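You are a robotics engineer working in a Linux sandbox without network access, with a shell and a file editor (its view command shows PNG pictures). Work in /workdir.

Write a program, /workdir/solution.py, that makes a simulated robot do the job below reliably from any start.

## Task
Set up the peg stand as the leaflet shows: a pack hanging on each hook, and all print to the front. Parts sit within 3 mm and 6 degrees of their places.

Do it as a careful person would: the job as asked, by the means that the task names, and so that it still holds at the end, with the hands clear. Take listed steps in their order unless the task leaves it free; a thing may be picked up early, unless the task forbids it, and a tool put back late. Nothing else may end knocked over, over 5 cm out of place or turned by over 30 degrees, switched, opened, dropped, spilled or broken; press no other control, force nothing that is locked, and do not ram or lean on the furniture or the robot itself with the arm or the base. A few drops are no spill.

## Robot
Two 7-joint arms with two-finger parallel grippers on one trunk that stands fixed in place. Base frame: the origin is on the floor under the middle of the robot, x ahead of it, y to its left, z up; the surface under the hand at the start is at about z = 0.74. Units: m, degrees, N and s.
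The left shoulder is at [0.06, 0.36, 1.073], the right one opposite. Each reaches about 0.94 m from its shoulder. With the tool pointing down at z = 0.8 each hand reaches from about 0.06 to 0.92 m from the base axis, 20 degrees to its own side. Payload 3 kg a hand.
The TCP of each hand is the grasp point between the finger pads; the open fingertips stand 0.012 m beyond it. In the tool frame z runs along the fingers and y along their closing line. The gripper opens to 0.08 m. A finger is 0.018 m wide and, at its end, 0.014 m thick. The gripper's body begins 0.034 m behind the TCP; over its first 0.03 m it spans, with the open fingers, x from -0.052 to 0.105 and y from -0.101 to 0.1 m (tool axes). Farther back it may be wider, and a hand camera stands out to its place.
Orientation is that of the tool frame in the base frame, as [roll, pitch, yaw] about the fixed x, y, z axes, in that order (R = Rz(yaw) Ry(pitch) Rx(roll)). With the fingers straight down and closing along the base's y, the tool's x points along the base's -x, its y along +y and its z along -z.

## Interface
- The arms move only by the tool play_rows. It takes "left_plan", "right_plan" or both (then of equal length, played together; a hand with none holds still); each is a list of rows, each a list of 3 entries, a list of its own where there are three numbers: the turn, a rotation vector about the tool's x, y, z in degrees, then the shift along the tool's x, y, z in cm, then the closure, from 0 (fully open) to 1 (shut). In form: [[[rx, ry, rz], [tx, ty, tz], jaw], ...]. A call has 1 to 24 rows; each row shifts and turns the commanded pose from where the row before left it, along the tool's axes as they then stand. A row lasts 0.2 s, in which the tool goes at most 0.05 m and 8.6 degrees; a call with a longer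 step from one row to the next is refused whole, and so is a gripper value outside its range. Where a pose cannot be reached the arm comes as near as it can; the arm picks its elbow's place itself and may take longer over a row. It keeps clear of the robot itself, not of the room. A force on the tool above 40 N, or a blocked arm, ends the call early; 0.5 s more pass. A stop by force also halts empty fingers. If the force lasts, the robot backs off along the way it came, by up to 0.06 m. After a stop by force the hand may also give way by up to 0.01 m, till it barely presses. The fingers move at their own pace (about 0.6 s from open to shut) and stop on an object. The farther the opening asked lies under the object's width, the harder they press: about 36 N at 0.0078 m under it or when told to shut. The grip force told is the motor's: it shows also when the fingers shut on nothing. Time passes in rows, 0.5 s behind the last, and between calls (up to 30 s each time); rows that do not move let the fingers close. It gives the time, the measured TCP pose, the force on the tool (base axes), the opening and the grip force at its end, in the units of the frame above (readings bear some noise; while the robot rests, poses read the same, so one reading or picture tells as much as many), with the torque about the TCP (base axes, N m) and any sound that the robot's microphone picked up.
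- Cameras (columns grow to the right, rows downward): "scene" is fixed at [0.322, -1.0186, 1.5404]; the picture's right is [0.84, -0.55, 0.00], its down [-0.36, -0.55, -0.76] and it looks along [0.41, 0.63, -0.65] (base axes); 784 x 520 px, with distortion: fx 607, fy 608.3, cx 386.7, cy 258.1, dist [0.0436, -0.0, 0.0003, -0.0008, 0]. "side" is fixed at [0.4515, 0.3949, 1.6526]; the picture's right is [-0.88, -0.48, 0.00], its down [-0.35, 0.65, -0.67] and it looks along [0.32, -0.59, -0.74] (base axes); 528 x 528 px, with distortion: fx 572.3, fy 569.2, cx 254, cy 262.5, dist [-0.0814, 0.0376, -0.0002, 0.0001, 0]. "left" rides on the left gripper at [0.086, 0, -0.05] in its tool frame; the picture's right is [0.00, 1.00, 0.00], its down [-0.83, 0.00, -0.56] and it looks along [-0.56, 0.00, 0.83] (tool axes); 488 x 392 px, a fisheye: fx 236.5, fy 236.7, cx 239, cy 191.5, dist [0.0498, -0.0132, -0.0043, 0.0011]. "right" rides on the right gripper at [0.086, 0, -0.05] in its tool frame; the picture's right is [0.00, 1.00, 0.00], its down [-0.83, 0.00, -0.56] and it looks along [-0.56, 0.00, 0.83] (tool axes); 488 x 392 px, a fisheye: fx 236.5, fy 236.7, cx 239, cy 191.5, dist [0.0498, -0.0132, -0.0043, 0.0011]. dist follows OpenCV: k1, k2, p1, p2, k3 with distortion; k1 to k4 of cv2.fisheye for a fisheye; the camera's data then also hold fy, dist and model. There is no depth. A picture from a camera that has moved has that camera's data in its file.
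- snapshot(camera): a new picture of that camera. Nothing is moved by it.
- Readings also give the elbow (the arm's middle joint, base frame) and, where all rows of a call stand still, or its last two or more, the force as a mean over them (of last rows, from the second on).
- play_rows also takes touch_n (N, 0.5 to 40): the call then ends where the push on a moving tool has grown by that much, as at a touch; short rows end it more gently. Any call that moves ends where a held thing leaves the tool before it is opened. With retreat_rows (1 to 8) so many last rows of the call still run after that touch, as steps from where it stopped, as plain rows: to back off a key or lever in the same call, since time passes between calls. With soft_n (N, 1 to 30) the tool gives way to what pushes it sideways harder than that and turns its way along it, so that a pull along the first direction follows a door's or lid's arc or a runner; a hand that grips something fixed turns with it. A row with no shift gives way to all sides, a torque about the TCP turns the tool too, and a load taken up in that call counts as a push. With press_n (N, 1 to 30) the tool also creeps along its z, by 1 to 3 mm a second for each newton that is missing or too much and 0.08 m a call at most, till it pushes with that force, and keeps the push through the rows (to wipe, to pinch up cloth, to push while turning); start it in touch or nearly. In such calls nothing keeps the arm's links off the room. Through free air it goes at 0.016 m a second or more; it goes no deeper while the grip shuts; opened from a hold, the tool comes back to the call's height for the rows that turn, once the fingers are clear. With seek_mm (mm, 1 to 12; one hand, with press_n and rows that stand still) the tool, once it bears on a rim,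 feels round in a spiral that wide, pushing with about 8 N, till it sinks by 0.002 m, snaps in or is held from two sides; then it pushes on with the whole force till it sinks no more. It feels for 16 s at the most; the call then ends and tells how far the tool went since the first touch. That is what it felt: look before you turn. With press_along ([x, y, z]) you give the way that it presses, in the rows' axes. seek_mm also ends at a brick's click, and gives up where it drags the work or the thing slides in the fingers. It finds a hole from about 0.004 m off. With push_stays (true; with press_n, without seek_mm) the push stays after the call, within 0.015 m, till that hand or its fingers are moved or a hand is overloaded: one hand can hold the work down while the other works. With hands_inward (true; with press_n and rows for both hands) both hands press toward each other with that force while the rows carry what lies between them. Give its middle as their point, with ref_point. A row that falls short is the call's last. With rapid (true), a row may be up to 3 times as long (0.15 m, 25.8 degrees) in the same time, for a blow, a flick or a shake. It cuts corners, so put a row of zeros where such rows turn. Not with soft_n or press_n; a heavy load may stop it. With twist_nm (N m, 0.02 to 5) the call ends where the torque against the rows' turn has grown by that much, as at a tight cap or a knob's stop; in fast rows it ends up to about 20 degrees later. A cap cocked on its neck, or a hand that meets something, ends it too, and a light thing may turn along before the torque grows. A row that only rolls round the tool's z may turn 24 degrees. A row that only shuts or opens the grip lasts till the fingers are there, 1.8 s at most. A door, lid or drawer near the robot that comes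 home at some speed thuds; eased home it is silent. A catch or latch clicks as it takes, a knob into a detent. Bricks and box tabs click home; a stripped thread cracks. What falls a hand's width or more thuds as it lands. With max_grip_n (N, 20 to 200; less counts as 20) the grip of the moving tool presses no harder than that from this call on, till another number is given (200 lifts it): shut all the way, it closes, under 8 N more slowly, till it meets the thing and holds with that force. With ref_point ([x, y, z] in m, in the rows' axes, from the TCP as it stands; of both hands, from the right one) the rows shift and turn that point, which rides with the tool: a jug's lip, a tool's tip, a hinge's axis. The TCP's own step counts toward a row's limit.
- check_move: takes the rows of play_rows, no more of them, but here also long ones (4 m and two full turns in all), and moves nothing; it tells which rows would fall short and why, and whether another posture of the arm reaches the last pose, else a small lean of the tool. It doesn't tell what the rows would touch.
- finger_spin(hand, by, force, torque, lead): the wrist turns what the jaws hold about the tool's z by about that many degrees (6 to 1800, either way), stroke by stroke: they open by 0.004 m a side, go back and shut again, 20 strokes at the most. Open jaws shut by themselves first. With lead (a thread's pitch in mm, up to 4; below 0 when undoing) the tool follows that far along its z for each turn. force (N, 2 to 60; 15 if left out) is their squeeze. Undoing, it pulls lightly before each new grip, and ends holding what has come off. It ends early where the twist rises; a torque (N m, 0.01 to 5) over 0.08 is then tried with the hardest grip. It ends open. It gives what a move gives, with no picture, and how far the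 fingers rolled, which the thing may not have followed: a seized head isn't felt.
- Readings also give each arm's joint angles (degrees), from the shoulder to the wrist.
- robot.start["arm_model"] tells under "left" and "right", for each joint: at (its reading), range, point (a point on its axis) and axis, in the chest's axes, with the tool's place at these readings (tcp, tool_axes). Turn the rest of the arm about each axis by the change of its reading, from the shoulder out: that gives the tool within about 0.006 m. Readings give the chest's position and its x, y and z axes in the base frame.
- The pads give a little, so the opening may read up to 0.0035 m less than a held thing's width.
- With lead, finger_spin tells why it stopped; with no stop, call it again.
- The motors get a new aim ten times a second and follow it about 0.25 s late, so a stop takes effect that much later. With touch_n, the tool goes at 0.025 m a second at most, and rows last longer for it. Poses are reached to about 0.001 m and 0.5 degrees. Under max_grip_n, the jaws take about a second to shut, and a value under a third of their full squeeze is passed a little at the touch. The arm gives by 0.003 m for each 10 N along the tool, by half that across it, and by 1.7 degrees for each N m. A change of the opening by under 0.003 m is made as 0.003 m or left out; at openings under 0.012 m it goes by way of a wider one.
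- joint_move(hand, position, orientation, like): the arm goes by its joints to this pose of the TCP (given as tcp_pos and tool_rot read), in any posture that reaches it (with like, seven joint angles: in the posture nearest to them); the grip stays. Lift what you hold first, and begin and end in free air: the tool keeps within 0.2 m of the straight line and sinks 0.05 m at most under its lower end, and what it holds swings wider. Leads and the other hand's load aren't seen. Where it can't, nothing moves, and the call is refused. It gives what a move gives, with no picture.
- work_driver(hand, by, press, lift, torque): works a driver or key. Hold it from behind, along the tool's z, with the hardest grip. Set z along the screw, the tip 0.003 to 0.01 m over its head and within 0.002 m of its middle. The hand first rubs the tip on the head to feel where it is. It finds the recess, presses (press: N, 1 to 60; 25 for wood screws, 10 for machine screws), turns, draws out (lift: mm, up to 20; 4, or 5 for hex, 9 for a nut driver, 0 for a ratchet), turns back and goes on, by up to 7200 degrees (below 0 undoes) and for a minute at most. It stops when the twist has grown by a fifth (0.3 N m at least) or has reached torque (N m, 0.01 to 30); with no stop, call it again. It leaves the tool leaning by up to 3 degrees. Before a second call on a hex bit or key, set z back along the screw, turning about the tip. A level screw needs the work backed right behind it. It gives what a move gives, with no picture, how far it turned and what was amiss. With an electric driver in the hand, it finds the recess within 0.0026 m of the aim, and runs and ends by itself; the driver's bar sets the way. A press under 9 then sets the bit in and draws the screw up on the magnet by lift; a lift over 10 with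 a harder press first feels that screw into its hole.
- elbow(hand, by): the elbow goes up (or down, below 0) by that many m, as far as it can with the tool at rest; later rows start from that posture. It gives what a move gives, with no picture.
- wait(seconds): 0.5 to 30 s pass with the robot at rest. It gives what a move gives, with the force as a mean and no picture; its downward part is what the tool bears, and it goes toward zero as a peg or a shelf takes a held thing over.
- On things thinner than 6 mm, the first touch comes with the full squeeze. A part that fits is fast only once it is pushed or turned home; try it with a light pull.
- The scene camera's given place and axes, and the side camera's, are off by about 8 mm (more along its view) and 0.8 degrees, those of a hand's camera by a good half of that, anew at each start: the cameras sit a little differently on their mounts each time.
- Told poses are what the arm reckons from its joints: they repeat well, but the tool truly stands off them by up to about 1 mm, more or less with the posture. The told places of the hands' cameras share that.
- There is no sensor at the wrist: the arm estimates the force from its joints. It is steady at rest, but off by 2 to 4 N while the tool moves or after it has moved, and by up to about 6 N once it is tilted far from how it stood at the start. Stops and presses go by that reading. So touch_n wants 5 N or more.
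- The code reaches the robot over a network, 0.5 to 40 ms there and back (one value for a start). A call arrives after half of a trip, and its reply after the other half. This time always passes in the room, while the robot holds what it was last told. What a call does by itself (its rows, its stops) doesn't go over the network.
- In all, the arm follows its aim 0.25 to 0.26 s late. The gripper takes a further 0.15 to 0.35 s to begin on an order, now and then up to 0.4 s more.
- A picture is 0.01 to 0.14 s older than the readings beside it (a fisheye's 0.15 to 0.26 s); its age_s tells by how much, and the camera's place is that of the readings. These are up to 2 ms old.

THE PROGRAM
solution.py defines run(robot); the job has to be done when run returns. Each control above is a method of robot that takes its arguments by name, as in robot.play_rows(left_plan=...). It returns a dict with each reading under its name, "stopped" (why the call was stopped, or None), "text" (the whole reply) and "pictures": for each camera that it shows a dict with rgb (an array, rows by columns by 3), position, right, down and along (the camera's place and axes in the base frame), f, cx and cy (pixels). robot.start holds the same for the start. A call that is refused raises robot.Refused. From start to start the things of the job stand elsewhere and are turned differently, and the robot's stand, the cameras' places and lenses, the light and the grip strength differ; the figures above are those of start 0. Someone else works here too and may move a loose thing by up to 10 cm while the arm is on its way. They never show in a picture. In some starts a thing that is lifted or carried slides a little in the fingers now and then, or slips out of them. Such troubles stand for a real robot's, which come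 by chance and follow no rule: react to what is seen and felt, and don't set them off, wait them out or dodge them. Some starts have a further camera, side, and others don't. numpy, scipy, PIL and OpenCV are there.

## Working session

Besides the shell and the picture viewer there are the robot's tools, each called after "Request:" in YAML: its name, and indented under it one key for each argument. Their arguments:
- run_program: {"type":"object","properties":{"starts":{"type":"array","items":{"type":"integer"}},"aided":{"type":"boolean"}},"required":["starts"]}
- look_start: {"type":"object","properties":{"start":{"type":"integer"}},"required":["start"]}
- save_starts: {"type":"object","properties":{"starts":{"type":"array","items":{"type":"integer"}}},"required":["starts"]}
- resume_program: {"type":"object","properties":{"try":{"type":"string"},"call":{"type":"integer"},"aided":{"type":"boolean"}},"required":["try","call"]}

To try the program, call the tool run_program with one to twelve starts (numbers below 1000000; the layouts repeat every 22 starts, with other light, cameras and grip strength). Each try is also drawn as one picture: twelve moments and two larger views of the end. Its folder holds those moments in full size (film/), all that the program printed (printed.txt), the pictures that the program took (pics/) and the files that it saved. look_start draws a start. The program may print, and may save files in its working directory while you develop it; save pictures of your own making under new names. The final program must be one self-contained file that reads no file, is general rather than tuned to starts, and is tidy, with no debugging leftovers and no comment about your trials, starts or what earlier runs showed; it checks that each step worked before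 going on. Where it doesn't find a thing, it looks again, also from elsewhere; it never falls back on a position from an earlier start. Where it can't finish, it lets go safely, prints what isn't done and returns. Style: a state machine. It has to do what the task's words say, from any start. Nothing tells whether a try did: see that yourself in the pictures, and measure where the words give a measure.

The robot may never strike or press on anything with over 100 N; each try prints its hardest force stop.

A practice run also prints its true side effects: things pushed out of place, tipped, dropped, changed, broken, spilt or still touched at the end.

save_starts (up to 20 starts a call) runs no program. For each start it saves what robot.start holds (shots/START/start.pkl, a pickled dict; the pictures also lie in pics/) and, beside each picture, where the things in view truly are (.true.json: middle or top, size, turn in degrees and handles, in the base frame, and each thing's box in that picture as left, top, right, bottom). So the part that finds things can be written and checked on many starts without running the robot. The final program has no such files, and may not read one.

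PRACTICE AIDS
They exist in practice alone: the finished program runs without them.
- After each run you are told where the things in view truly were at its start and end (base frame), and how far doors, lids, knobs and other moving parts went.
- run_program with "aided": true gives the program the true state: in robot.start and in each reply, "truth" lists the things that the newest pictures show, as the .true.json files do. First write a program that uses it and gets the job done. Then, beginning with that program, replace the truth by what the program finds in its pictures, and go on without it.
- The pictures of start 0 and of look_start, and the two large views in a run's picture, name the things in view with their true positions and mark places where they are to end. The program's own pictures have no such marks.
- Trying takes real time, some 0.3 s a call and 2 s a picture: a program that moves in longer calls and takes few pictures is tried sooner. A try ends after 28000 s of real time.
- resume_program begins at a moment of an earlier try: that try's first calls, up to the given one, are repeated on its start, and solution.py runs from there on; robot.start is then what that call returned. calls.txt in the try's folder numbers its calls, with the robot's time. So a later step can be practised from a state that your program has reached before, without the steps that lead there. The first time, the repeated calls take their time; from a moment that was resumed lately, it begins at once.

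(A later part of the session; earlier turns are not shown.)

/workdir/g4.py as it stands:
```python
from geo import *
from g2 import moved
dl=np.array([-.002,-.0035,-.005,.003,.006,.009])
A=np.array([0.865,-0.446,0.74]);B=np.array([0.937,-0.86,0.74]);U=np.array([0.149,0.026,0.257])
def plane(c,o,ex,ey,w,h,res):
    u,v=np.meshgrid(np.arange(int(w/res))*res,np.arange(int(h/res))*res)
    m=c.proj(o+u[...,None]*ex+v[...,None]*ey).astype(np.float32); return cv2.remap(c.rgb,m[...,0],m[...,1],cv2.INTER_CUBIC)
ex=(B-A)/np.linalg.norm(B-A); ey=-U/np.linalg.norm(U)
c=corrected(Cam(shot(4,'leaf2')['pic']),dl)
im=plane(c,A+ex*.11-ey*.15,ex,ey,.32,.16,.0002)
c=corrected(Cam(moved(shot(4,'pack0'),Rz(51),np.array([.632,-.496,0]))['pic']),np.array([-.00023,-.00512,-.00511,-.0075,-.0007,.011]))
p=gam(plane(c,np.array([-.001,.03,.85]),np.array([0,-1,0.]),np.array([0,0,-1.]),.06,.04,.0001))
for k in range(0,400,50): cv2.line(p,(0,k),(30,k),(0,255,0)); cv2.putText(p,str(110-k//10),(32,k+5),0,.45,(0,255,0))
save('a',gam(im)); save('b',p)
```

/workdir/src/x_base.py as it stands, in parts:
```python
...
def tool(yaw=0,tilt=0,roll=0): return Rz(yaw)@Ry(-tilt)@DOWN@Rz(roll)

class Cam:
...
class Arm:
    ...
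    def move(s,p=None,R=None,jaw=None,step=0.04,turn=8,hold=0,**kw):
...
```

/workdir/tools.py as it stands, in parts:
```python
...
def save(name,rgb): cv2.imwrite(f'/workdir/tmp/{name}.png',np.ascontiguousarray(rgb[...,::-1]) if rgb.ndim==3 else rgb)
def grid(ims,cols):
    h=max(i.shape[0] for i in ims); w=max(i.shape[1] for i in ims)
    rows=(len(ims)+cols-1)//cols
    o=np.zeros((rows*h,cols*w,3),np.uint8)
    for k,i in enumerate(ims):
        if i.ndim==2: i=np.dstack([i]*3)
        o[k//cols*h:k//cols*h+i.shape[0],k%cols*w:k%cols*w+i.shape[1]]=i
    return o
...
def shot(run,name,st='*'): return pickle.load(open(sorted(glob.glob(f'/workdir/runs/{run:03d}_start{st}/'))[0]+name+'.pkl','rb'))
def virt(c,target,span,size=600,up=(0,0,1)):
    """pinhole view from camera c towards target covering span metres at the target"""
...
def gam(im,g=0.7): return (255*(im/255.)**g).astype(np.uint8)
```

Request:
run_program:
  starts: [22,23,24,25,26,27,28,29,30,31,32]
  aided: true

```text
start 22: the program ran to its end; ended at 36 s after 23 calls; force stops 0; side effects: none; picture: runs/008_start22/film.png
truly, at the start (base frame, m): display hook middle [0.68, 0.065, 0.785], turned -90.0 degrees; pack of hair pins middle [0.715, -0.726, 0.793], turned 155.0 degrees; display hook middle [0.68, 0.0, 0.785], turned -90.0 degrees; pack of hair ties middle [0.612, -0.349, 0.793], turned 72.0 degrees; display hook middle [0.68, -0.065, 0.785], turned -90.0 degrees; pack of hair clips middle [0.688, -0.574, 0.793], turned 31.0 degrees; header board middle [0.845, 0.03, 0.781], turned -90.0 degrees; peg stand frame middle [0.76, -0.3, 0.848], turned -90.0 degrees
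truly, at the end (base frame, m): display hook middle [0.68, 0.065, 0.785], turned -90.0 degrees; pack of hair pins middle [0.715, -0.726, 0.793], turned 155.0 degrees; display hook middle [0.68, 0.0, 0.785], turned -90.0 degrees; pack of hair ties middle [0.612, -0.349, 0.793], turned 72.0 degrees; display hook middle [0.68, -0.065, 0.785], turned -90.0 degrees; pack of hair clips middle [0.688, -0.574, 0.793], turned 31.0 degrees; header board middle [0.845, 0.03, 0.781], turned -90.0 degrees; peg stand frame middle [0.76, -0.3, 0.848], turned -90.0 degrees

start 23: the program ran to its end; ended at 35 s after 23 calls; force stops 0; side effects: none; picture: runs/008_start23/film.png
truly, at the start (base frame, m): display hook middle [0.68, 0.215, 0.785], turned -90.0 degrees; pack of hair pins middle [0.662, -0.374, 0.793], turned 126.0 degrees; display hook middle [0.68, 0.15, 0.785], turned -90.0 degrees; pack of hair ties middle [0.639, -0.136, 0.793], turned -110.0 degrees; display hook middle [0.68, 0.085, 0.785], turned -90.0 degrees; pack of hair clips middle [0.812, -0.442, 0.793], turned 36.0 degrees; header board middle [0.845, 0.18, 0.781], turned -90.0 degrees; peg stand frame middle [0.76, -0.15, 0.848], turned -90.0 degrees
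truly, at the end (base frame, m): display hook middle [0.68, 0.215, 0.785], turned -90.0 degrees; pack of hair pins middle [0.662, -0.374, 0.793], turned 126.0 degrees; display hook middle [0.68, 0.15, 0.785], turned -90.0 degrees; pack of hair ties middle [0.639, -0.136, 0.793], turned -110.0 degrees; display hook middle [0.68, 0.085, 0.785], turned -90.0 degrees; pack of hair clips middle [0.812, -0.442, 0.793], turned 36.0 degrees; header board middle [0.845, 0.18, 0.781], turned -90.0 degrees; peg stand frame middle [0.76, -0.15, 0.848], turned -90.0 degrees

start 24: the program ran to its end; ended at 36 s after 23 calls; force stops 0; side effects: none; picture: runs/008_start24/film.png
truly, at the start (base frame, m): display hook middle [0.68, 0.065, 0.785], turned -90.0 degrees; pack of hair pins middle [0.65, -0.561, 0.793], turned 9.0 degrees; display hook middle [0.68, 0.0, 0.785], turned -90.0 degrees; pack of hair ties middle [0.565, -0.737, 0.793], turned -123.0 degrees; display hook middle [0.68, -0.065, 0.785], turned -90.0 degrees; pack of hair clips middle [0.654, -0.625, 0.793], turned -23.0 degrees; header board middle [0.845, 0.03, 0.781], turned -90.0 degrees
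truly, at the end (base frame, m): display hook middle [0.68, 0.065, 0.785], turned -90.0 degrees; pack of hair pins middle [0.65, -0.561, 0.793], turned 9.0 degrees; display hook middle [0.68, 0.0, 0.785], turned -90.0 degrees; pack of hair ties middle [0.565, -0.737, 0.793], turned -123.0 degrees; display hook middle [0.68, -0.065, 0.785], turned -90.0 degrees; pack of hair clips middle [0.654, -0.625, 0.793], turned -23.0 degrees; header board middle [0.845, 0.03, 0.781], turned -90.0 degrees; peg stand frame middle [0.76, -0.3, 0.848], turned -90.0 degrees

start 25: the program ran to its end; ended at 36 s after 23 calls; force stops 0; side effects: none; picture: runs/008_start25/film.png
truly, at the start (base frame, m): display hook middle [0.68, 0.115, 0.785], turned -90.0 degrees; pack of hair pins middle [0.646, -0.611, 0.793], turned 96.0 degrees; display hook middle [0.68, 0.05, 0.785], turned -90.0 degrees; pack of hair ties middle [0.71, -0.507, 0.793], turned -129.0 degrees; display hook middle [0.68, -0.015, 0.785], turned -90.0 degrees; pack of hair clips middle [0.587, -0.475, 0.793], turned -23.0 degrees; header board middle [0.845, 0.08, 0.781], turned -90.0 degrees; peg stand frame middle [0.76, -0.25, 0.848], turned -90.0 degrees
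truly, at the end (base frame, m): display hook middle [0.68, 0.115, 0.785], turned -90.0 degrees; pack of hair pins middle [0.646, -0.611, 0.793], turned 96.0 degrees; display hook middle [0.68, 0.05, 0.785], turned -90.0 degrees; pack of hair ties middle [0.71, -0.507, 0.793], turned -129.0 degrees; display hook middle [0.68, -0.015, 0.785], turned -90.0 degrees; pack of hair clips middle [0.587, -0.475, 0.793], turned -23.0 degrees; header board middle [0.845, 0.08, 0.781], turned -90.0 degrees; peg stand frame middle [0.76, -0.25, 0.848], turned -90.0 degrees

start 26: the program ran to its end; ended at 39 s after 23 calls; force stops 0; side effects: none; picture: runs/008_start26/film.png
truly, at the start (base frame, m): display hook middle [0.68, 0.065, 0.785], turned -90.0 degrees; pack of hair pins middle [0.669, -0.555, 0.793], turned 117.0 degrees; display hook middle [0.68, 0.0, 0.785], turned -90.0 degrees; pack of hair ties middle [0.807, -0.551, 0.793], turned 17.0 degrees; display hook middle [0.68, -0.065, 0.785], turned -90.0 degrees; pack of hair clips middle [0.637, -0.329, 0.793], turned -2.0 degrees; header board middle [0.845, 0.03, 0.781], turned -90.0 degrees; peg stand frame middle [0.76, -0.3, 0.848], turned -90.0 degrees
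truly, at the end (base frame, m): display hook middle [0.68, 0.065, 0.785], turned -90.0 degrees; pack of hair pins middle [0.669, -0.555, 0.793], turned 117.0 degrees; display hook middle [0.68, 0.0, 0.785], turned -90.0 degrees; pack of hair ties middle [0.807, -0.551, 0.793], turned 17.0 degrees; display hook middle [0.68, -0.065, 0.785], turned -90.0 degrees; pack of hair clips middle [0.637, -0.329, 0.793], turned -2.0 degrees; header board middle [0.845, 0.03, 0.781], turned -90.0 degrees; peg stand frame middle [0.76, -0.3, 0.848], turned -90.0 degrees

start 27: the program ran to its end; ended at 36 s after 23 calls; force stops 0; side effects: none; picture: runs/008_start27/film.png
truly, at the start (base frame, m): display hook middle [0.68, 0.115, 0.785], turned -90.0 degrees; pack of hair pins middle [0.731, -0.783, 0.793], turned -157.0 degrees; display hook middle [0.68, 0.05, 0.785], turned -90.0 degrees; pack of hair ties middle [0.6, -0.489, 0.793], turned -150.0 degrees; display hook middle [0.68, -0.015, 0.785], turned -90.0 degrees; pack of hair clips middle [0.77, -0.531, 0.793], turned 116.0 degrees; header board middle [0.845, 0.08, 0.781], turned -90.0 degrees; peg stand frame middle [0.76, -0.25, 0.848], turned -90.0 degrees
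truly, at the end (base frame, m): display hook middle [0.68, 0.115, 0.785], turned -90.0 degrees; pack of hair pins middle [0.731, -0.783, 0.793], turned -157.0 degrees; display hook middle [0.68, 0.05, 0.785], turned -90.0 degrees; pack of hair ties middle [0.6, -0.489, 0.793], turned -150.0 degrees; display hook middle [0.68, -0.015, 0.785], turned -90.0 degrees; pack of hair clips middle [0.77, -0.531, 0.793], turned 116.0 degrees; header board middle [0.845, 0.08, 0.781], turned -90.0 degrees; peg stand frame middle [0.76, -0.25, 0.848], turned -90.0 degrees

start 28: the program ran to its end; ended at 37 s after 23 calls; force stops 0; side effects: none; picture: runs/008_start28/film.png
truly, at the start (base frame, m): display hook middle [0.68, 0.115, 0.785], turned -90.0 degrees; pack of hair pins middle [0.787, -0.565, 0.793], turned -45.0 degrees; display hook middle [0.68, 0.05, 0.785], turned -90.0 degrees; pack of hair ties middle [0.773, -0.684, 0.793], turned -175.0 degrees; display hook middle [0.68, -0.015, 0.785], turned -90.0 degrees; pack of hair clips middle [0.611, -0.417, 0.793], turned -54.0 degrees; header board middle [0.845, 0.08, 0.781], turned -90.0 degrees; peg stand frame middle [0.76, -0.25, 0.848], turned -90.0 degrees
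truly, at the end (base frame, m): display hook middle [0.68, 0.115, 0.785], turned -90.0 degrees; pack of hair pins middle [0.787, -0.565, 0.793], turned -45.0 degrees; display hook middle [0.68, 0.05, 0.785], turned -90.0 degrees; pack of hair ties middle [0.773, -0.684, 0.793], turned -175.0 degrees; display hook middle [0.68, -0.015, 0.785], turned -90.0 degrees; pack of hair clips middle [0.611, -0.417, 0.793], turned -54.0 degrees; header board middle [0.845, 0.08, 0.781], turned -90.0 degrees; peg stand frame middle [0.76, -0.25, 0.848], turned -90.0 degrees

start 29: the program ran to its end; ended at 36 s after 23 calls; force stops 0; side effects: none; picture: runs/008_start29/film.png
truly, at the start (base frame, m): display hook middle [0.68, 0.115, 0.785], turned -90.0 degrees; pack of hair pins middle [0.817, -0.567, 0.793], turned -58.0 degrees; display hook middle [0.68, 0.05, 0.785], turned -90.0 degrees; pack of hair ties middle [0.692, -0.638, 0.793], turned -70.0 degrees; display hook middle [0.68, -0.015, 0.785], turned -90.0 degrees; pack of hair clips middle [0.719, -0.525, 0.793], turned -113.0 degrees; header board middle [0.845, 0.08, 0.781], turned -90.0 degrees; peg stand frame middle [0.76, -0.25, 0.848], turned -90.0 degrees
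truly, at the end (base frame, m): display hook middle [0.68, 0.115, 0.785], turned -90.0 degrees; pack of hair pins middle [0.817, -0.567, 0.793], turned -58.0 degrees; display hook middle [0.68, 0.05, 0.785], turned -90.0 degrees; pack of hair ties middle [0.692, -0.638, 0.793], turned -70.0 degrees; display hook middle [0.68, -0.015, 0.785], turned -90.0 degrees; pack of hair clips middle [0.719, -0.525, 0.793], turned -113.0 degrees; header board middle [0.845, 0.08, 0.781], turned -90.0 degrees; peg stand frame middle [0.76, -0.25, 0.848], turned -90.0 degrees

start 30: the program ran to its end; ended at 37 s after 23 calls; force stops 0; side effects: none; picture: runs/008_start30/film.png
truly, at the start (base frame, m): display hook middle [0.68, 0.215, 0.785], turned -90.0 degrees; pack of hair pins middle [0.804, -0.52, 0.793], turned -131.0 degrees; display hook middle [0.68, 0.15, 0.785], turned -90.0 degrees; pack of hair ties middle [0.616, -0.091, 0.793], turned -146.0 degrees; display hook middle [0.68, 0.085, 0.785], turned -90.0 degrees; pack of hair clips middle [0.881, -0.31, 0.793], turned 105.0 degrees; header board middle [0.845, 0.18, 0.781], turned -90.0 degrees; peg stand frame middle [0.76, -0.15, 0.848], turned -90.0 degrees
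truly, at the end (base frame, m): display hook middle [0.68, 0.215, 0.785], turned -90.0 degrees; pack of hair pins middle [0.804, -0.52, 0.793], turned -131.0 degrees; display hook middle [0.68, 0.15, 0.785], turned -90.0 degrees; pack of hair ties middle [0.616, -0.091, 0.793], turned -146.0 degrees; display hook middle [0.68, 0.085, 0.785], turned -90.0 degrees; pack of hair clips middle [0.881, -0.31, 0.793], turned 105.0 degrees; header board middle [0.845, 0.18, 0.781], turned -90.0 degrees; peg stand frame middle [0.76, -0.15, 0.848], turned -90.0 degrees

start 31: the program ran to its end; ended at 36 s after 23 calls; force stops 0; side effects: none; picture: runs/008_start31/film.png
truly, at the start (base frame, m): display hook middle [0.68, 0.115, 0.785], turned -90.0 degrees; pack of hair pins middle [0.726, -0.688, 0.793], turned 149.0 degrees; display hook middle [0.68, 0.05, 0.785], turned -90.0 degrees; pack of hair ties middle [0.726, -0.481, 0.793], turned 107.0 degrees; display hook middle [0.68, -0.015, 0.785], turned -90.0 degrees; pack of hair clips middle [0.651, -0.611, 0.793], turned -151.0 degrees; header board middle [0.845, 0.08, 0.781], turned -90.0 degrees; peg stand frame middle [0.76, -0.25, 0.848], turned -90.0 degrees
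truly, at the end (base frame, m): display hook middle [0.68, 0.115, 0.785], turned -90.0 degrees; pack of hair pins middle [0.726, -0.688, 0.793], turned 149.0 degrees; display hook middle [0.68, 0.05, 0.785], turned -90.0 degrees; pack of hair ties middle [0.726, -0.481, 0.793], turned 107.0 degrees; display hook middle [0.68, -0.015, 0.785], turned -90.0 degrees; pack of hair clips middle [0.651, -0.611, 0.793], turned -151.0 degrees; header board middle [0.845, 0.08, 0.781], turned -90.0 degrees; peg stand frame middle [0.76, -0.25, 0.848], turned -90.0 degrees

start 32: the program ran to its end; ended at 36 s after 23 calls; force stops 0; side effects: none; picture: runs/008_start32/film.png
truly, at the start (base frame, m): display hook middle [0.68, 0.115, 0.785], turned -90.0 degrees; pack of hair pins middle [0.632, -0.496, 0.793], turned -39.0 degrees; display hook middle [0.68, 0.05, 0.785], turned -90.0 degrees; pack of hair ties middle [0.564, -0.216, 0.793], turned 95.0 degrees; display hook middle [0.68, -0.015, 0.785], turned -90.0 degrees; pack of hair clips middle [0.579, -0.423, 0.793], turned -3.0 degrees; header board middle [0.845, 0.08, 0.781], turned -90.0 degrees; peg stand frame middle [0.76, -0.25, 0.848], turned -90.0 degrees
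truly, at the end (base frame, m): display hook middle [0.68, 0.115, 0.785], turned -90.0 degrees; pack of hair pins middle [0.632, -0.496, 0.793], turned -39.0 degrees; display hook middle [0.68, 0.05, 0.785], turned -90.0 degrees; pack of hair ties middle [0.564, -0.216, 0.793], turned 95.0 degrees; display hook middle [0.68, -0.015, 0.785], turned -90.0 degrees; pack of hair clips middle [0.579, -0.423, 0.793], turned -3.0 degrees; header board middle [0.845, 0.08, 0.781], turned -90.0 degrees; peg stand frame middle [0.76, -0.25, 0.848], turned -90.0 degrees
```

```bash
cd /workdir; cat > src/x_t5.py <<'E'
def run(robot):
    A=Arm(robot,'right'); f=open('log.txt','w')
    def mv(tag,d,**kw):
        r=A.move(A.cp+np.array(d)*1e-3,**kw)
        print(tag,d,'err',((A.p-A.cp)*1e3).round(1),np.degrees(Rot.from_matrix(A.R@A.cR.T).as_rotvec()).round(1),'F',A.F,'t',r['t'],file=f)
    A.move([0.78,-0.3,1.05],tool(-90,-20))
    for k in range(4): mv('still',[0,0,0])
    for k in range(6): mv('x',[0.3,0,0])
    for k in range(6): mv('x',[-0.3,0,0])
    for k in range(4): mv('y',[0,0.5,0])
    for k in range(6): mv('z',[0,0,-2],touch_n=6)
    for k in range(3): mv('z',[0,0,5])
    for k in range(3): mv('zh',[0,0,-5],hold=5)
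    for k in range(3): mv('xh',[1,0,0],hold=5)
    for k in range(3): mv('big',[-20,20,0])
    for k in range(3): mv('big',[20,-20,0])
    r=robot.check_move(right_plan=[[[0,0,0],[0,0,-5],0],[[0,0,0],[0,-40,0],0],[[0,0,0],[0,40,0],0],[[0,0,-170],[0,0,0],0],[[0,0,-170],[0,0,0],0]])
    print({k:v for k,v in r.items() if k!='pictures'},file=f)
    r=robot.check_move(right_plan=[[[0,0,0],[0,0,-5],0]])
    print({k:v for k,v in r.items() if k!='pictures'},file=f)
    r=robot.wait(seconds=0.5); print(r['text'],file=f)
E
cat src/x_base.py src/x_t5.py > solution.py
cat > v1.py <<'E'
from tools import *
ims=[shot(8,n,30)['pic']['rgb'] for n in 'v0 v1 v2 v3 v4 v5 l0 l1 l2'.split()]
save('a',grid(ims,3))
E
python3 v1.py
```

```text
(no output)
```

Request:
run_program:
  starts: [33]
  aided: true

```text
start 33: the program ran to its end; ended at 39 s after 45 calls; force stops 0; side effects: none; picture: runs/009_start33/film.png
truly, at the start (base frame, m): display hook middle [0.68, 0.115, 0.785], turned -90.0 degrees; pack of hair pins middle [0.736, -0.46, 0.793], turned 40.0 degrees; display hook middle [0.68, 0.05, 0.785], turned -90.0 degrees; pack of hair ties middle [0.716, -0.715, 0.793], turned -17.0 degrees; display hook middle [0.68, -0.015, 0.785], turned -90.0 degrees; pack of hair clips middle [0.81, -0.527, 0.793], turned -163.0 degrees; header board middle [0.845, 0.08, 0.781], turned -90.0 degrees; peg stand frame middle [0.76, -0.25, 0.848], turned -90.0 degrees
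truly, at the end (base frame, m): display hook middle [0.68, 0.115, 0.785], turned -90.0 degrees; pack of hair pins middle [0.736, -0.46, 0.793], turned 40.0 degrees; display hook middle [0.68, 0.05, 0.785], turned -90.0 degrees; pack of hair ties middle [0.716, -0.715, 0.793], turned -17.0 degrees; display hook middle [0.68, -0.015, 0.785], turned -90.0 degrees; pack of hair clips middle [0.81, -0.527, 0.793], turned -163.0 degrees; header board middle [0.845, 0.08, 0.781], turned -90.0 degrees; peg stand frame middle [0.76, -0.25, 0.848], turned -90.0 degrees; leaflet middle [0.973, -0.501, 0.873], turned -91.0 degrees
```

```bash
cd /workdir; cat runs/009*/log.txt
```

```text
still [0, 0, 0] err [-0.4  0.   0.5] [-0.1 -0.1  0.1] F [-1.3 -0.3 -0.5] t 3.6
still [0, 0, 0] err [-0.4  0.1  0.5] [-0.1 -0.1  0.1] F [-1.4 -0.3 -0.5] t 4.3
still [0, 0, 0] err [-0.4  0.   0.5] [-0.1 -0.1  0.1] F [-1.3 -0.4 -0.5] t 5.0
still [0, 0, 0] err [-0.4  0.   0.5] [-0.1 -0.1  0.1] F [-1.4 -0.4 -0.5] t 5.8
x [0.3, 0, 0] err [-0.7  0.   0.5] [-0.1 -0.1  0.1] F [-1.3 -0.4 -0.5] t 6.5
x [0.3, 0, 0] err [0.  0.4 0.3] [-0.1 -0.1  0.1] F [-1.4 -0.2  0.1] t 7.2
x [0.3, 0, 0] err [ 0.2 -0.7  0.4] [-0.1 -0.1  0.1] F [-1.4  0.   0.3] t 7.9
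x [0.3, 0, 0] err [-0.1 -0.6  0.3] [-0.1 -0.1  0.1] F [-1.3  0.   0.2] t 8.6
x [0.3, 0, 0] err [-0.4 -0.6  0.4] [-0.1 -0.1  0.1] F [-1.3  0.1  0.2] t 9.3
x [0.3, 0, 0] err [ 0.1 -0.1  0.3] [-0.1 -0.1  0.1] F [-1.5  0.1  0. ] t 10.0
x [-0.3, 0, 0] err [ 0.4 -0.2  0.5] [-0.1 -0.1  0.1] F [-1.5  0.1  0. ] t 10.7
x [-0.3, 0, 0] err [ 0.7 -0.2  0.5] [-0.1 -0.1  0.1] F [-1.5  0.2  0. ] t 11.4
x [-0.3, 0, 0] err [-0.1 -0.6  0.5] [-0.1 -0.1  0.1] F [-1.2  0.1  0.2] t 12.1
x [-0.3, 0, 0] err [ 0.3 -0.5  0.3] [-0.1 -0.1  0.1] F [-1.2  0.1  0.2] t 12.8
x [-0.3, 0, 0] err [0.3 0.4 0.4] [-0.1 -0.1  0.1] F [-1.  -0.3  0.1] t 13.5
x [-0.3, 0, 0] err [0.1 0.  0.7] [-0.1 -0.1  0.1] F [-0.5 -0.5  0.2] t 14.2
y [0, 0.5, 0] err [ 0.1 -0.4  0.2] [-0.1 -0.1  0.1] F [-0.5 -0.9  0.1] t 14.9
y [0, 0.5, 0] err [-0.6  0.5  0.1] [-0.1 -0.1  0.1] F [-0.2 -1.1  0.4] t 15.6
y [0, 0.5, 0] err [ 0.5 -0.2  0.1] [-0.1 -0.1  0.1] F [-0.7 -1.2  0.3] t 16.3
y [0, 0.5, 0] err [0.  0.5 0. ] [-0.1 -0.1  0.1] F [-0.3 -1.3  0.7] t 17.0
z [0, 0, -2] err [0.2 0.6 0.1] [-0.1 -0.1  0.1] F [-0.6 -1.3  0.6] t 17.7
z [0, 0, -2] err [ 0.2 -0.4  0.1] [-0.1 -0.1  0.1] F [-0.9 -1.8  1.3] t 18.4
z [0, 0, -2] err [ 0.3 -0.5  0. ] [-0.1 -0.1  0.1] F [-0.3 -1.5  1.2] t 19.1
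z [0, 0, -2] err [0.  0.5 0.1] [-0.1 -0.1  0.1] F [-0.6 -1.5  0.8] t 19.9
z [0, 0, -2] err [ 0.3  0.2 -0.4] [-0.1 -0.1  0.1] F [-0.7 -1.6  0.9] t 20.6
z [0, 0, -2] err [ 0.1  0.3 -1. ] [-0.1 -0.   0.1] F [-0.9 -1.4  0.5] t 21.3
z [0, 0, 5] err [ 0.2  0.2 -0.4] [-0.1 -0.1  0.1] F [-1.   0.  -0.6] t 22.0
z [0, 0, 5] err [ 0.4  0.  -0.4] [-0.1 -0.1  0.1] F [-0.3 -0.3 -0.6] t 22.7
z [0, 0, 5] err [ 0.1  0.1 -0.8] [-0.1 -0.1  0.1] F [-0.1 -0.2 -0.3] t 23.4
zh [0, 0, -5] err [ 0.3 -0.2  0. ] [-0.1 -0.1  0.1] F [-0.4  0.4  0.7] t 25.1
zh [0, 0, -5] err [ 0.2 -0.2 -0.2] [-0.1 -0.1  0.1] F [-0.7  0.3  2.1] t 26.8
zh [0, 0, -5] err [ 0.1 -0.3  0.3] [-0.1 -0.1  0.1] F [-1.2  0.   1.7] t 28.5
xh [1, 0, 0] err [0.3 0.2 0.2] [-0.1 -0.1  0.1] F [-1.1 -0.1  1.1] t 30.2
xh [1, 0, 0] err [0.  0.5 0.2] [-0.1 -0.1  0.1] F [-1.2 -0.3  0.9] t 31.9
xh [1, 0, 0] err [ 0.2  0.  -0.1] [-0.1 -0.1  0.1] F [-0.9 -0.4  0.7] t 33.6
big [-20, 20, 0] err [ 0.4 -0.9 -1.3] [-0.1 -0.1 -0. ] F [-2.1 -0.6  0.4] t 34.3
big [-20, 20, 0] err [ 0.1 -0.3 -0.3] [-0.1 -0.1 -0. ] F [-2.2 -1.   0.4] t 35.0
big [-20, 20, 0] err [ 0.2 -0.2 -0.9] [-0.1 -0.1 -0. ] F [-1.7 -1.1 -0.8] t 35.7
big [20, -20, 0] err [0.1 0.7 0.1] [ 0.  -0.1  0.1] F [-3.2  0.   0.5] t 36.4
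big [20, -20, 0] err [-0.8  0.4  0.3] [ 0.  -0.   0.2] F [-2.6 -1.1 -0.3] t 37.1
big [20, -20, 0] err [-0.7 -0.1  0.4] [ 0.  -0.1  0.1] F [-3.1 -1.4 -0.3] t 37.8
{'stopped': None, 'text': 'right hand would fall short: row 5 (row 5: joint 7 at its end (1 is at the shoulder); short by 0.0 m and 10.0 degrees; another posture of the arm reaches the last pose)', 'right hand would fall short': 'row 5 (row 5: joint 7 at its end (1 is at the shoulder); short by 0.0 m and 10.0 degrees; another posture of the arm reaches the last pose)', 'truth': [{'name': 'display hook', 'centre': [0.68, 0.115, 0.785], 'size': [0.02, 0.075, 0.05], 'yaw': -90.0, 'tilt': 1, 'foot_top_z': [0.759, 0.81]}, {'name': 'pack of hair pins', 'centre': [0.736, -0.46, 0.793], 'size': [0.046, 0.02, 0.106], 'yaw': 40.0, 'tilt': 0, 'foot_top_z': [0.74, 0.846]}, {'name': 'display hook', 'centre': [0.68, 0.05, 0.785], 'size': [0.02, 0.075, 0.05], 'yaw': -90.0, 'tilt': 1, 'foot_top_z': [0.759, 0.81]}, {'name': 'pack of hair ties', 'centre': [0.716, -0.715, 0.793], 'size': [0.046, 0.02, 0.106], 'yaw': -17.0, 'tilt': 0, 'foot_top_z': [0.74, 0.846]}, {'name': 'display hook', 'centre': [0.68, -0.015, 0.785], 'size': [0.02, 0.075, 0.05], 'yaw': -90.0, 'tilt': 1, 'foot_top_z': [0.759, 0.81]}, {'name': 'pack of hair clips', 'centre': [0.81, -0.527, 0.793], 'size': [0.046, 0.02, 0.106], 'yaw': -163.0, 'tilt': 0, 'foot_top_z': [0.74, 0.846]}, {'name': 'header board', 'centre': [0.845, 0.08, 0.781], 'size': [0.28, 0.004, 0.07], 'yaw': -90.0, 'tilt': 0, 'foot_top_z': [0.746, 0.816]}, {'name': 'peg stand frame', 'centre': [0.76, -0.25, 0.848], 'size': [0.3, 0.14, 0.216], 'yaw': -90.0, 'tilt': 0, 'foot_top_z': [0.74, 0.956]}, {'name': 'leaflet', 'centre': [0.973, -0.501, 0.873], 'size': [0.42, 0.193, 0.265], 'yaw': -91.0, 'tilt':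 0, 'foot_top_z': [0.74, 1.005]}]}
{'stopped': None, 'text': 'every row is in reach', 'every row is in reach': '', 'truth': [{'name': 'display hook', 'centre': [0.68, 0.115, 0.785], 'size': [0.02, 0.075, 0.05], 'yaw': -90.0, 'tilt': 1, 'foot_top_z': [0.759, 0.81]}, {'name': 'pack of hair pins', 'centre': [0.736, -0.46, 0.793], 'size': [0.046, 0.02, 0.106], 'yaw': 40.0, 'tilt': 0, 'foot_top_z': [0.74, 0.846]}, {'name': 'display hook', 'centre': [0.68, 0.05, 0.785], 'size': [0.02, 0.075, 0.05], 'yaw': -90.0, 'tilt': 1, 'foot_top_z': [0.759, 0.81]}, {'name': 'pack of hair ties', 'centre': [0.716, -0.715, 0.793], 'size': [0.046, 0.02, 0.106], 'yaw': -17.0, 'tilt': 0, 'foot_top_z': [0.74, 0.846]}, {'name': 'display hook', 'centre': [0.68, -0.015, 0.785], 'size': [0.02, 0.075, 0.05], 'yaw': -90.0, 'tilt': 1, 'foot_top_z': [0.759, 0.81]}, {'name': 'pack of hair clips', 'centre': [0.81, -0.527, 0.793], 'size': [0.046, 0.02, 0.106], 'yaw': -163.0, 'tilt': 0, 'foot_top_z': [0.74, 0.846]}, {'name': 'header board', 'centre': [0.845, 0.08, 0.781], 'size': [0.28, 0.004, 0.07], 'yaw': -90.0, 'tilt': 0, 'foot_top_z': [0.746, 0.816]}, {'name': 'peg stand frame', 'centre': [0.76, -0.25, 0.848], 'size': [0.3, 0.14, 0.216], 'yaw': -90.0, 'tilt': 0, 'foot_top_z': [0.74, 0.956]}, {'name': 'leaflet', 'centre': [0.973, -0.501, 0.873], 'size': [0.42, 0.193, 0.265], 'yaw': -91.0, 'tilt': 0, 'foot_top_z': [0.74, 1.005]}]}
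t: 38.9
left_tcp_pos: [0.4764, 0.2268, 1.027]
left_tool_rot: [180.0, -0.1, -179.9]
left_contact_force: [0.6, -2.0, -0.6]
left_mean force: [0.61, -2.03, -0.58]
left_torque: [0.19, 0.11, -0.02]
left_gripper_width: 0.0799
left_finger_force: 0.1
left_joint angles: [9.1, -16.0, 8.5, 142.8, 3.0, 53.1, 15.5]
left_elbow: [0.0491, 0.349, 1.3988]
right_tcp_pos: [0.7823, -0.2981, 1.0377]
right_tool_rot: [179.9, -19.9, 90.1]
right_contact_force: [-2.6, -1.6, 0.2]
right_mean force: [-2.72, -1.6, 0.17]
right_torque: [0.15, -0.21, -0.12]
right_gripper_width: 0.0799
right_finger_force: 0.0
right_joint angles: [3.5, 34.2, -4.7, 75.5, 23.8, 72.0, 81.8]
right_elbow: [0.306, -0.3521, 1.2881]
chest position: [-0.0, -0.0, 1.0731]
chest axes: [[1.0, 0.0, 0.0], [0.0, 1.0, 0.0], [0.0, 0.0, 1.0]]
```

View /workdir/tmp/a.png

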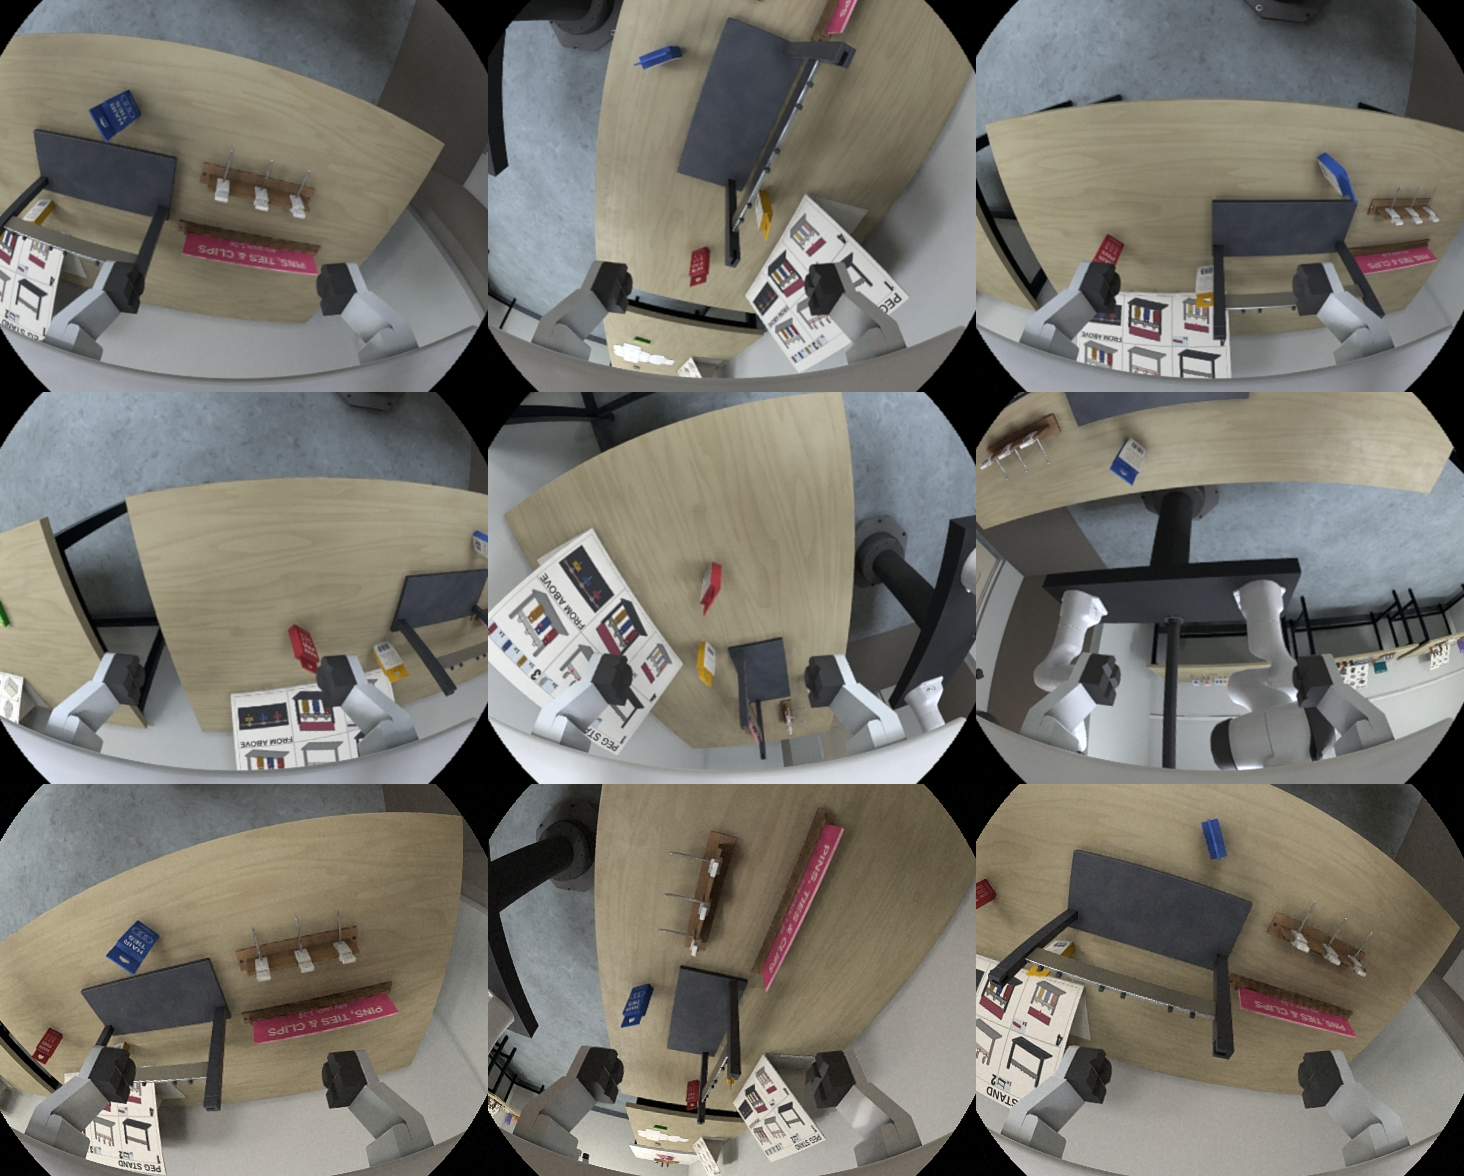

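```bash
cd /workdir; mkdir -p old; mv g1.py g2.py g3.py g4.py old/
cat > src/a_geometry.py <<'E'
"""Set up the peg stand: hooks on the bar, a pack on each hook, the header in the posts.

Every thing is found and measured by fitting its shape to the hand cameras' pictures.
A planner chooses grasps, set-downs and hand-overs, and a state machine runs the steps,
checks each one and goes back where a thing has moved, slid or fallen.

Poses are 4 x 4 matrices in the base frame, in metres. A thing's own axes are: x towards
its back, y to its left as the robot faces its front, z up.
"""
import heapq
import itertools
import math
from collections import Counter, namedtuple

import cv2
import numpy as np
from scipy import ndimage
from scipy.spatial.transform import Rotation

MM = 0.001
DEG = math.pi / 180
TABLE_Z = 0.74
X, Y, Z = np.eye(3)


# ---------------------------------------------------------------- poses

def turn(vector):
    """Rotation matrices from rotation vectors."""
    vector = np.asarray(vector, float)
    return Rotation.from_rotvec(vector.reshape(-1, 3)).as_matrix().reshape(vector.shape + (3,))


def turn_vector(matrix):
    """Rotation vectors from rotation matrices or poses."""
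    matrix = matrix[..., :3, :3]
    return Rotation.from_matrix(matrix.reshape(-1, 3, 3)).as_rotvec().reshape(matrix.shape[:-1])


def pose(rotation=np.eye(3), place=(0, 0, 0)):
    place = np.asarray(place, float)
    result = np.zeros(np.broadcast_shapes(rotation.shape[:-2], place.shape[:-1]) + (4, 4))
    result[..., :3, :3], result[..., :3, 3], result[..., 3, 3] = rotation, place, 1
    return result


def shift(*millimetres):
    return pose(place=np.array(millimetres, float) * MM)


def about(axis, degrees):
    return pose(turn(np.multiply.outer(np.multiply(degrees, DEG), axis)))


def inverse(frame):
    back = np.swapaxes(frame[..., :3, :3], -1, -2)
    return pose(back, -(back @ frame[..., :3, 3:])[..., 0])


def transform(frame, points):
    """Points (n, 3) of one or many poses, in the frame that the poses are given in."""
    return points @ np.swapaxes(frame[..., :3, :3], -1, -2) + frame[..., None, :3, 3]


def moved(frame, offset):
    return pose(frame[..., :3, :3], frame[..., :3, 3] + offset)


def nudged(frame, step, pivot):
    """The pose shifted by step[:3] and turned by step[3:] about a point, in base axes."""
    rotation = turn(step[..., 3:])
    arm = (rotation @ (frame[..., :3, 3] - pivot)[..., None])[..., 0]
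    return pose(rotation @ frame[..., :3, :3], pivot + arm + step[..., :3])


def length(vectors):
    return np.linalg.norm(vectors, axis=-1)


def unit(vectors):
    return vectors / (length(vectors)[..., None] + 1e-12)


def angle_between(first, second):
    """The turn from one pose to another, in degrees."""
    trace = (first[..., :3, :3] * second[..., :3, :3]).sum((-1, -2))
    return np.arccos(np.clip((trace - 1) / 2, -1, 1)) / DEG


def swing(start, end):
    """The shortest turn from one direction to another, as a rotation vector."""
    normal = np.cross(start, end)
    return unit(normal) * np.arctan2(length(normal), (start * end).sum(-1))[..., None]


def heading(frame):
    return math.atan2(frame[1, 0], frame[0, 0]) / DEG


class Boxes(namedtuple("Boxes", "poses halves")):
    """Oriented boxes: the poses of their middles and their half sizes."""

    def at(self, frame):
        return Boxes(frame[..., None, :, :] @ self.poses, self.halves)

    @staticmethod
    def join(groups):
        groups = [Boxes(np.zeros((0, 4, 4)), np.zeros((0, 3)))] + list(groups)
        return Boxes(*(np.concatenate(parts) for parts in zip(*groups)))

    def local(self, points):
        return transform(inverse(self.poses), points)

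    def contain(self, points):
        return (abs(self.local(points)) < self.halves[:, None]).all(-1).any(0)

    def entry(self, eye, offsets):
        """Where the rays eye + t * offsets first meet a box, as t."""
        start = self.local(eye[None])
        slope = 1 / (offsets @ self.poses[:, :3, :3] + 1e-15)
        middle, spread = -start * slope, (self.halves[:, None] - 0.05 * MM) * abs(slope)
        near, far = (middle - spread).max(-1), (middle + spread).min(-1)
        return np.where((far > near) & (near > 0), near, np.inf).min(0, initial=np.inf)

    def clearance(self, others, limit=0.04):
        """For each set (first axis) of these boxes, a lower bound of the gap to the others."""
        poses = self.poses.reshape((-1,) + self.poses.shape[-3:])
        halves = np.broadcast_to(self.halves, poses.shape[:2] + (3,))
        result = np.full(len(poses), limit)
        centres = others.local(poses[..., :3, 3].reshape(-1, 3))
        outside = length(np.maximum(abs(centres) - others.halves[:, None], 0))
        other, own = np.nonzero(outside < length(halves).ravel() + limit)
        a, b = others.halves[other], halves.reshape(-1, 3)[own]
        t = centres[other, own]
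        r = np.swapaxes(others.poses[other, :3, :3], 1, 2) @ poses.reshape(-1, 4, 4)[own, :3, :3]
        s = abs(r)
        gap = np.maximum((abs(t) - a - np.einsum("nij,nj->ni", s, b)).max(1),
                         (abs(np.einsum("ni,nij->nj", t, r)) - b - np.einsum("ni,nij->nj", a, s)).max(1))
        for i, j in itertools.product(range(3), repeat=2):
            i1, i2, j1, j2 = (i + 1) % 3, (i + 2) % 3, (j + 1) % 3, (j + 2) % 3
            size = np.hypot(r[:, i1, j], r[:, i2, j])
            apart = (abs(t[:, i2] * r[:, i1, j] - t[:, i1] * r[:, i2, j]) - a[:, i1] * s[:, i2, j]
                     - a[:, i2] * s[:, i1, j] - b[:, j1] * s[:, i, j2] - b[:, j2] * s[:, i, j1])
            gap = np.where(size > 0.05, np.maximum(gap, apart / (size + 1e-9)), gap)
        np.minimum.at(result, own // poses.shape[1], gap)
        return result


def box(x, y, z, frame=np.eye(4)):
    """One box from its extents in mm; a single number stands for plus and minus that."""
    span = np.array([(-e, e) if np.isscalar(e) else sorted(e) for e in (x, y, z)], float) * MM
    return Boxes((frame @ pose(place=span.mean(1)))[None], (np.diff(span, axis=1) / 2).T)
E
cat > v1.py <<'E'
from tools import *
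ims=[]
# close looks at the things
s=shot(8,'l1',30); c=Cam(s['pic']); ims.append(gam(virt(c,[0.845,0.06,0.76],0.12,480).rgb))
ims.append(gam(virt(c,[0.845,0.3,0.76],0.12,480).rgb))
s=shot(8,'v1',30); c=Cam(s['pic']); ims.append(gam(virt(c,[1.0,-0.3,0.8],0.35,480).rgb))
c=Cam(start(12)['pictures']['scene']); ims.append(gam(virt(c,[0.895,0.08,0.78],0.35,480).rgb))
ims.append(gam(virt(c,[1.05,-0.55,0.85],0.6,480).rgb))
c=Cam(start(3)['pictures']['scene']); ims.append(gam(virt(c,[1.0,-0.5,0.85],0.6,480).rgb))
save('a',grid(ims,3))
E
python3 v1.py; ls runs/006_start10 runs/004_start10 | tr '\n' ' '; grep -h -o '"name": "leaflet"[^}]*' shots/*/pics/*.true.json | head -3; python3 - <<'E'
import sys; sys.path.insert(0,'/workdir')
from tools import *
for n in range(22,33):
    for v in 'v0 v1 v2 v3 v4 l1'.split():
        t=[x for x in shot(8,v,n)['truth'] if x['name']=='leaflet']
        if t: print(n,t[0]['centre'],t[0]['yaw']); break
E
```

```text
runs/004_start10: calls.txt film film.png frame0.pkl frame1.pkl frame2.pkl frame3.pkl frame4.pkl frame5.pkl frame6.pkl frame7.pkl frame8.pkl frame9.pkl head0.pkl head1.pkl hook0.pkl hook1.pkl hook2.pkl hook3.pkl hook4.pkl hook5.pkl leaf0.pkl leaf1.pkl leaf2.pkl leaf3.pkl leaf_all.pkl leaf_b.pkl pack0.pkl pack1.pkl pack2.pkl pack3.pkl pics printed.txt solution.py  runs/006_start10: calls.txt film film.png hand0.pkl hat.pkl hheld.pkl hl0.pkl hl1.pkl hl2.pkl hl3.pkl hl4.pkl hmid.pkl hpre.pkl hup.pkl lin.pkl lover0.pkl lover1.pkl lpre.pkl pics printed.txt ralone.pkl rheld.pkl rin.pkl rover.pkl rpre.pkl rpre0.pkl solution.py 22 [0.988, -0.656, 0.873] -97.0
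24 [1.012, -0.643, 0.873] -106.0
25 [0.976, -0.539, 0.873] -85.0
26 [1.01, -0.643, 0.873] -81.0
27 [1.044, -0.622, 0.873] -72.0
28 [0.965, -0.613, 0.873] -89.0
29 [1.015, -0.55, 0.873] -101.0
31 [0.945, -0.667, 0.873] -89.0
32 [0.982, -0.626, 0.873] -81.0
```

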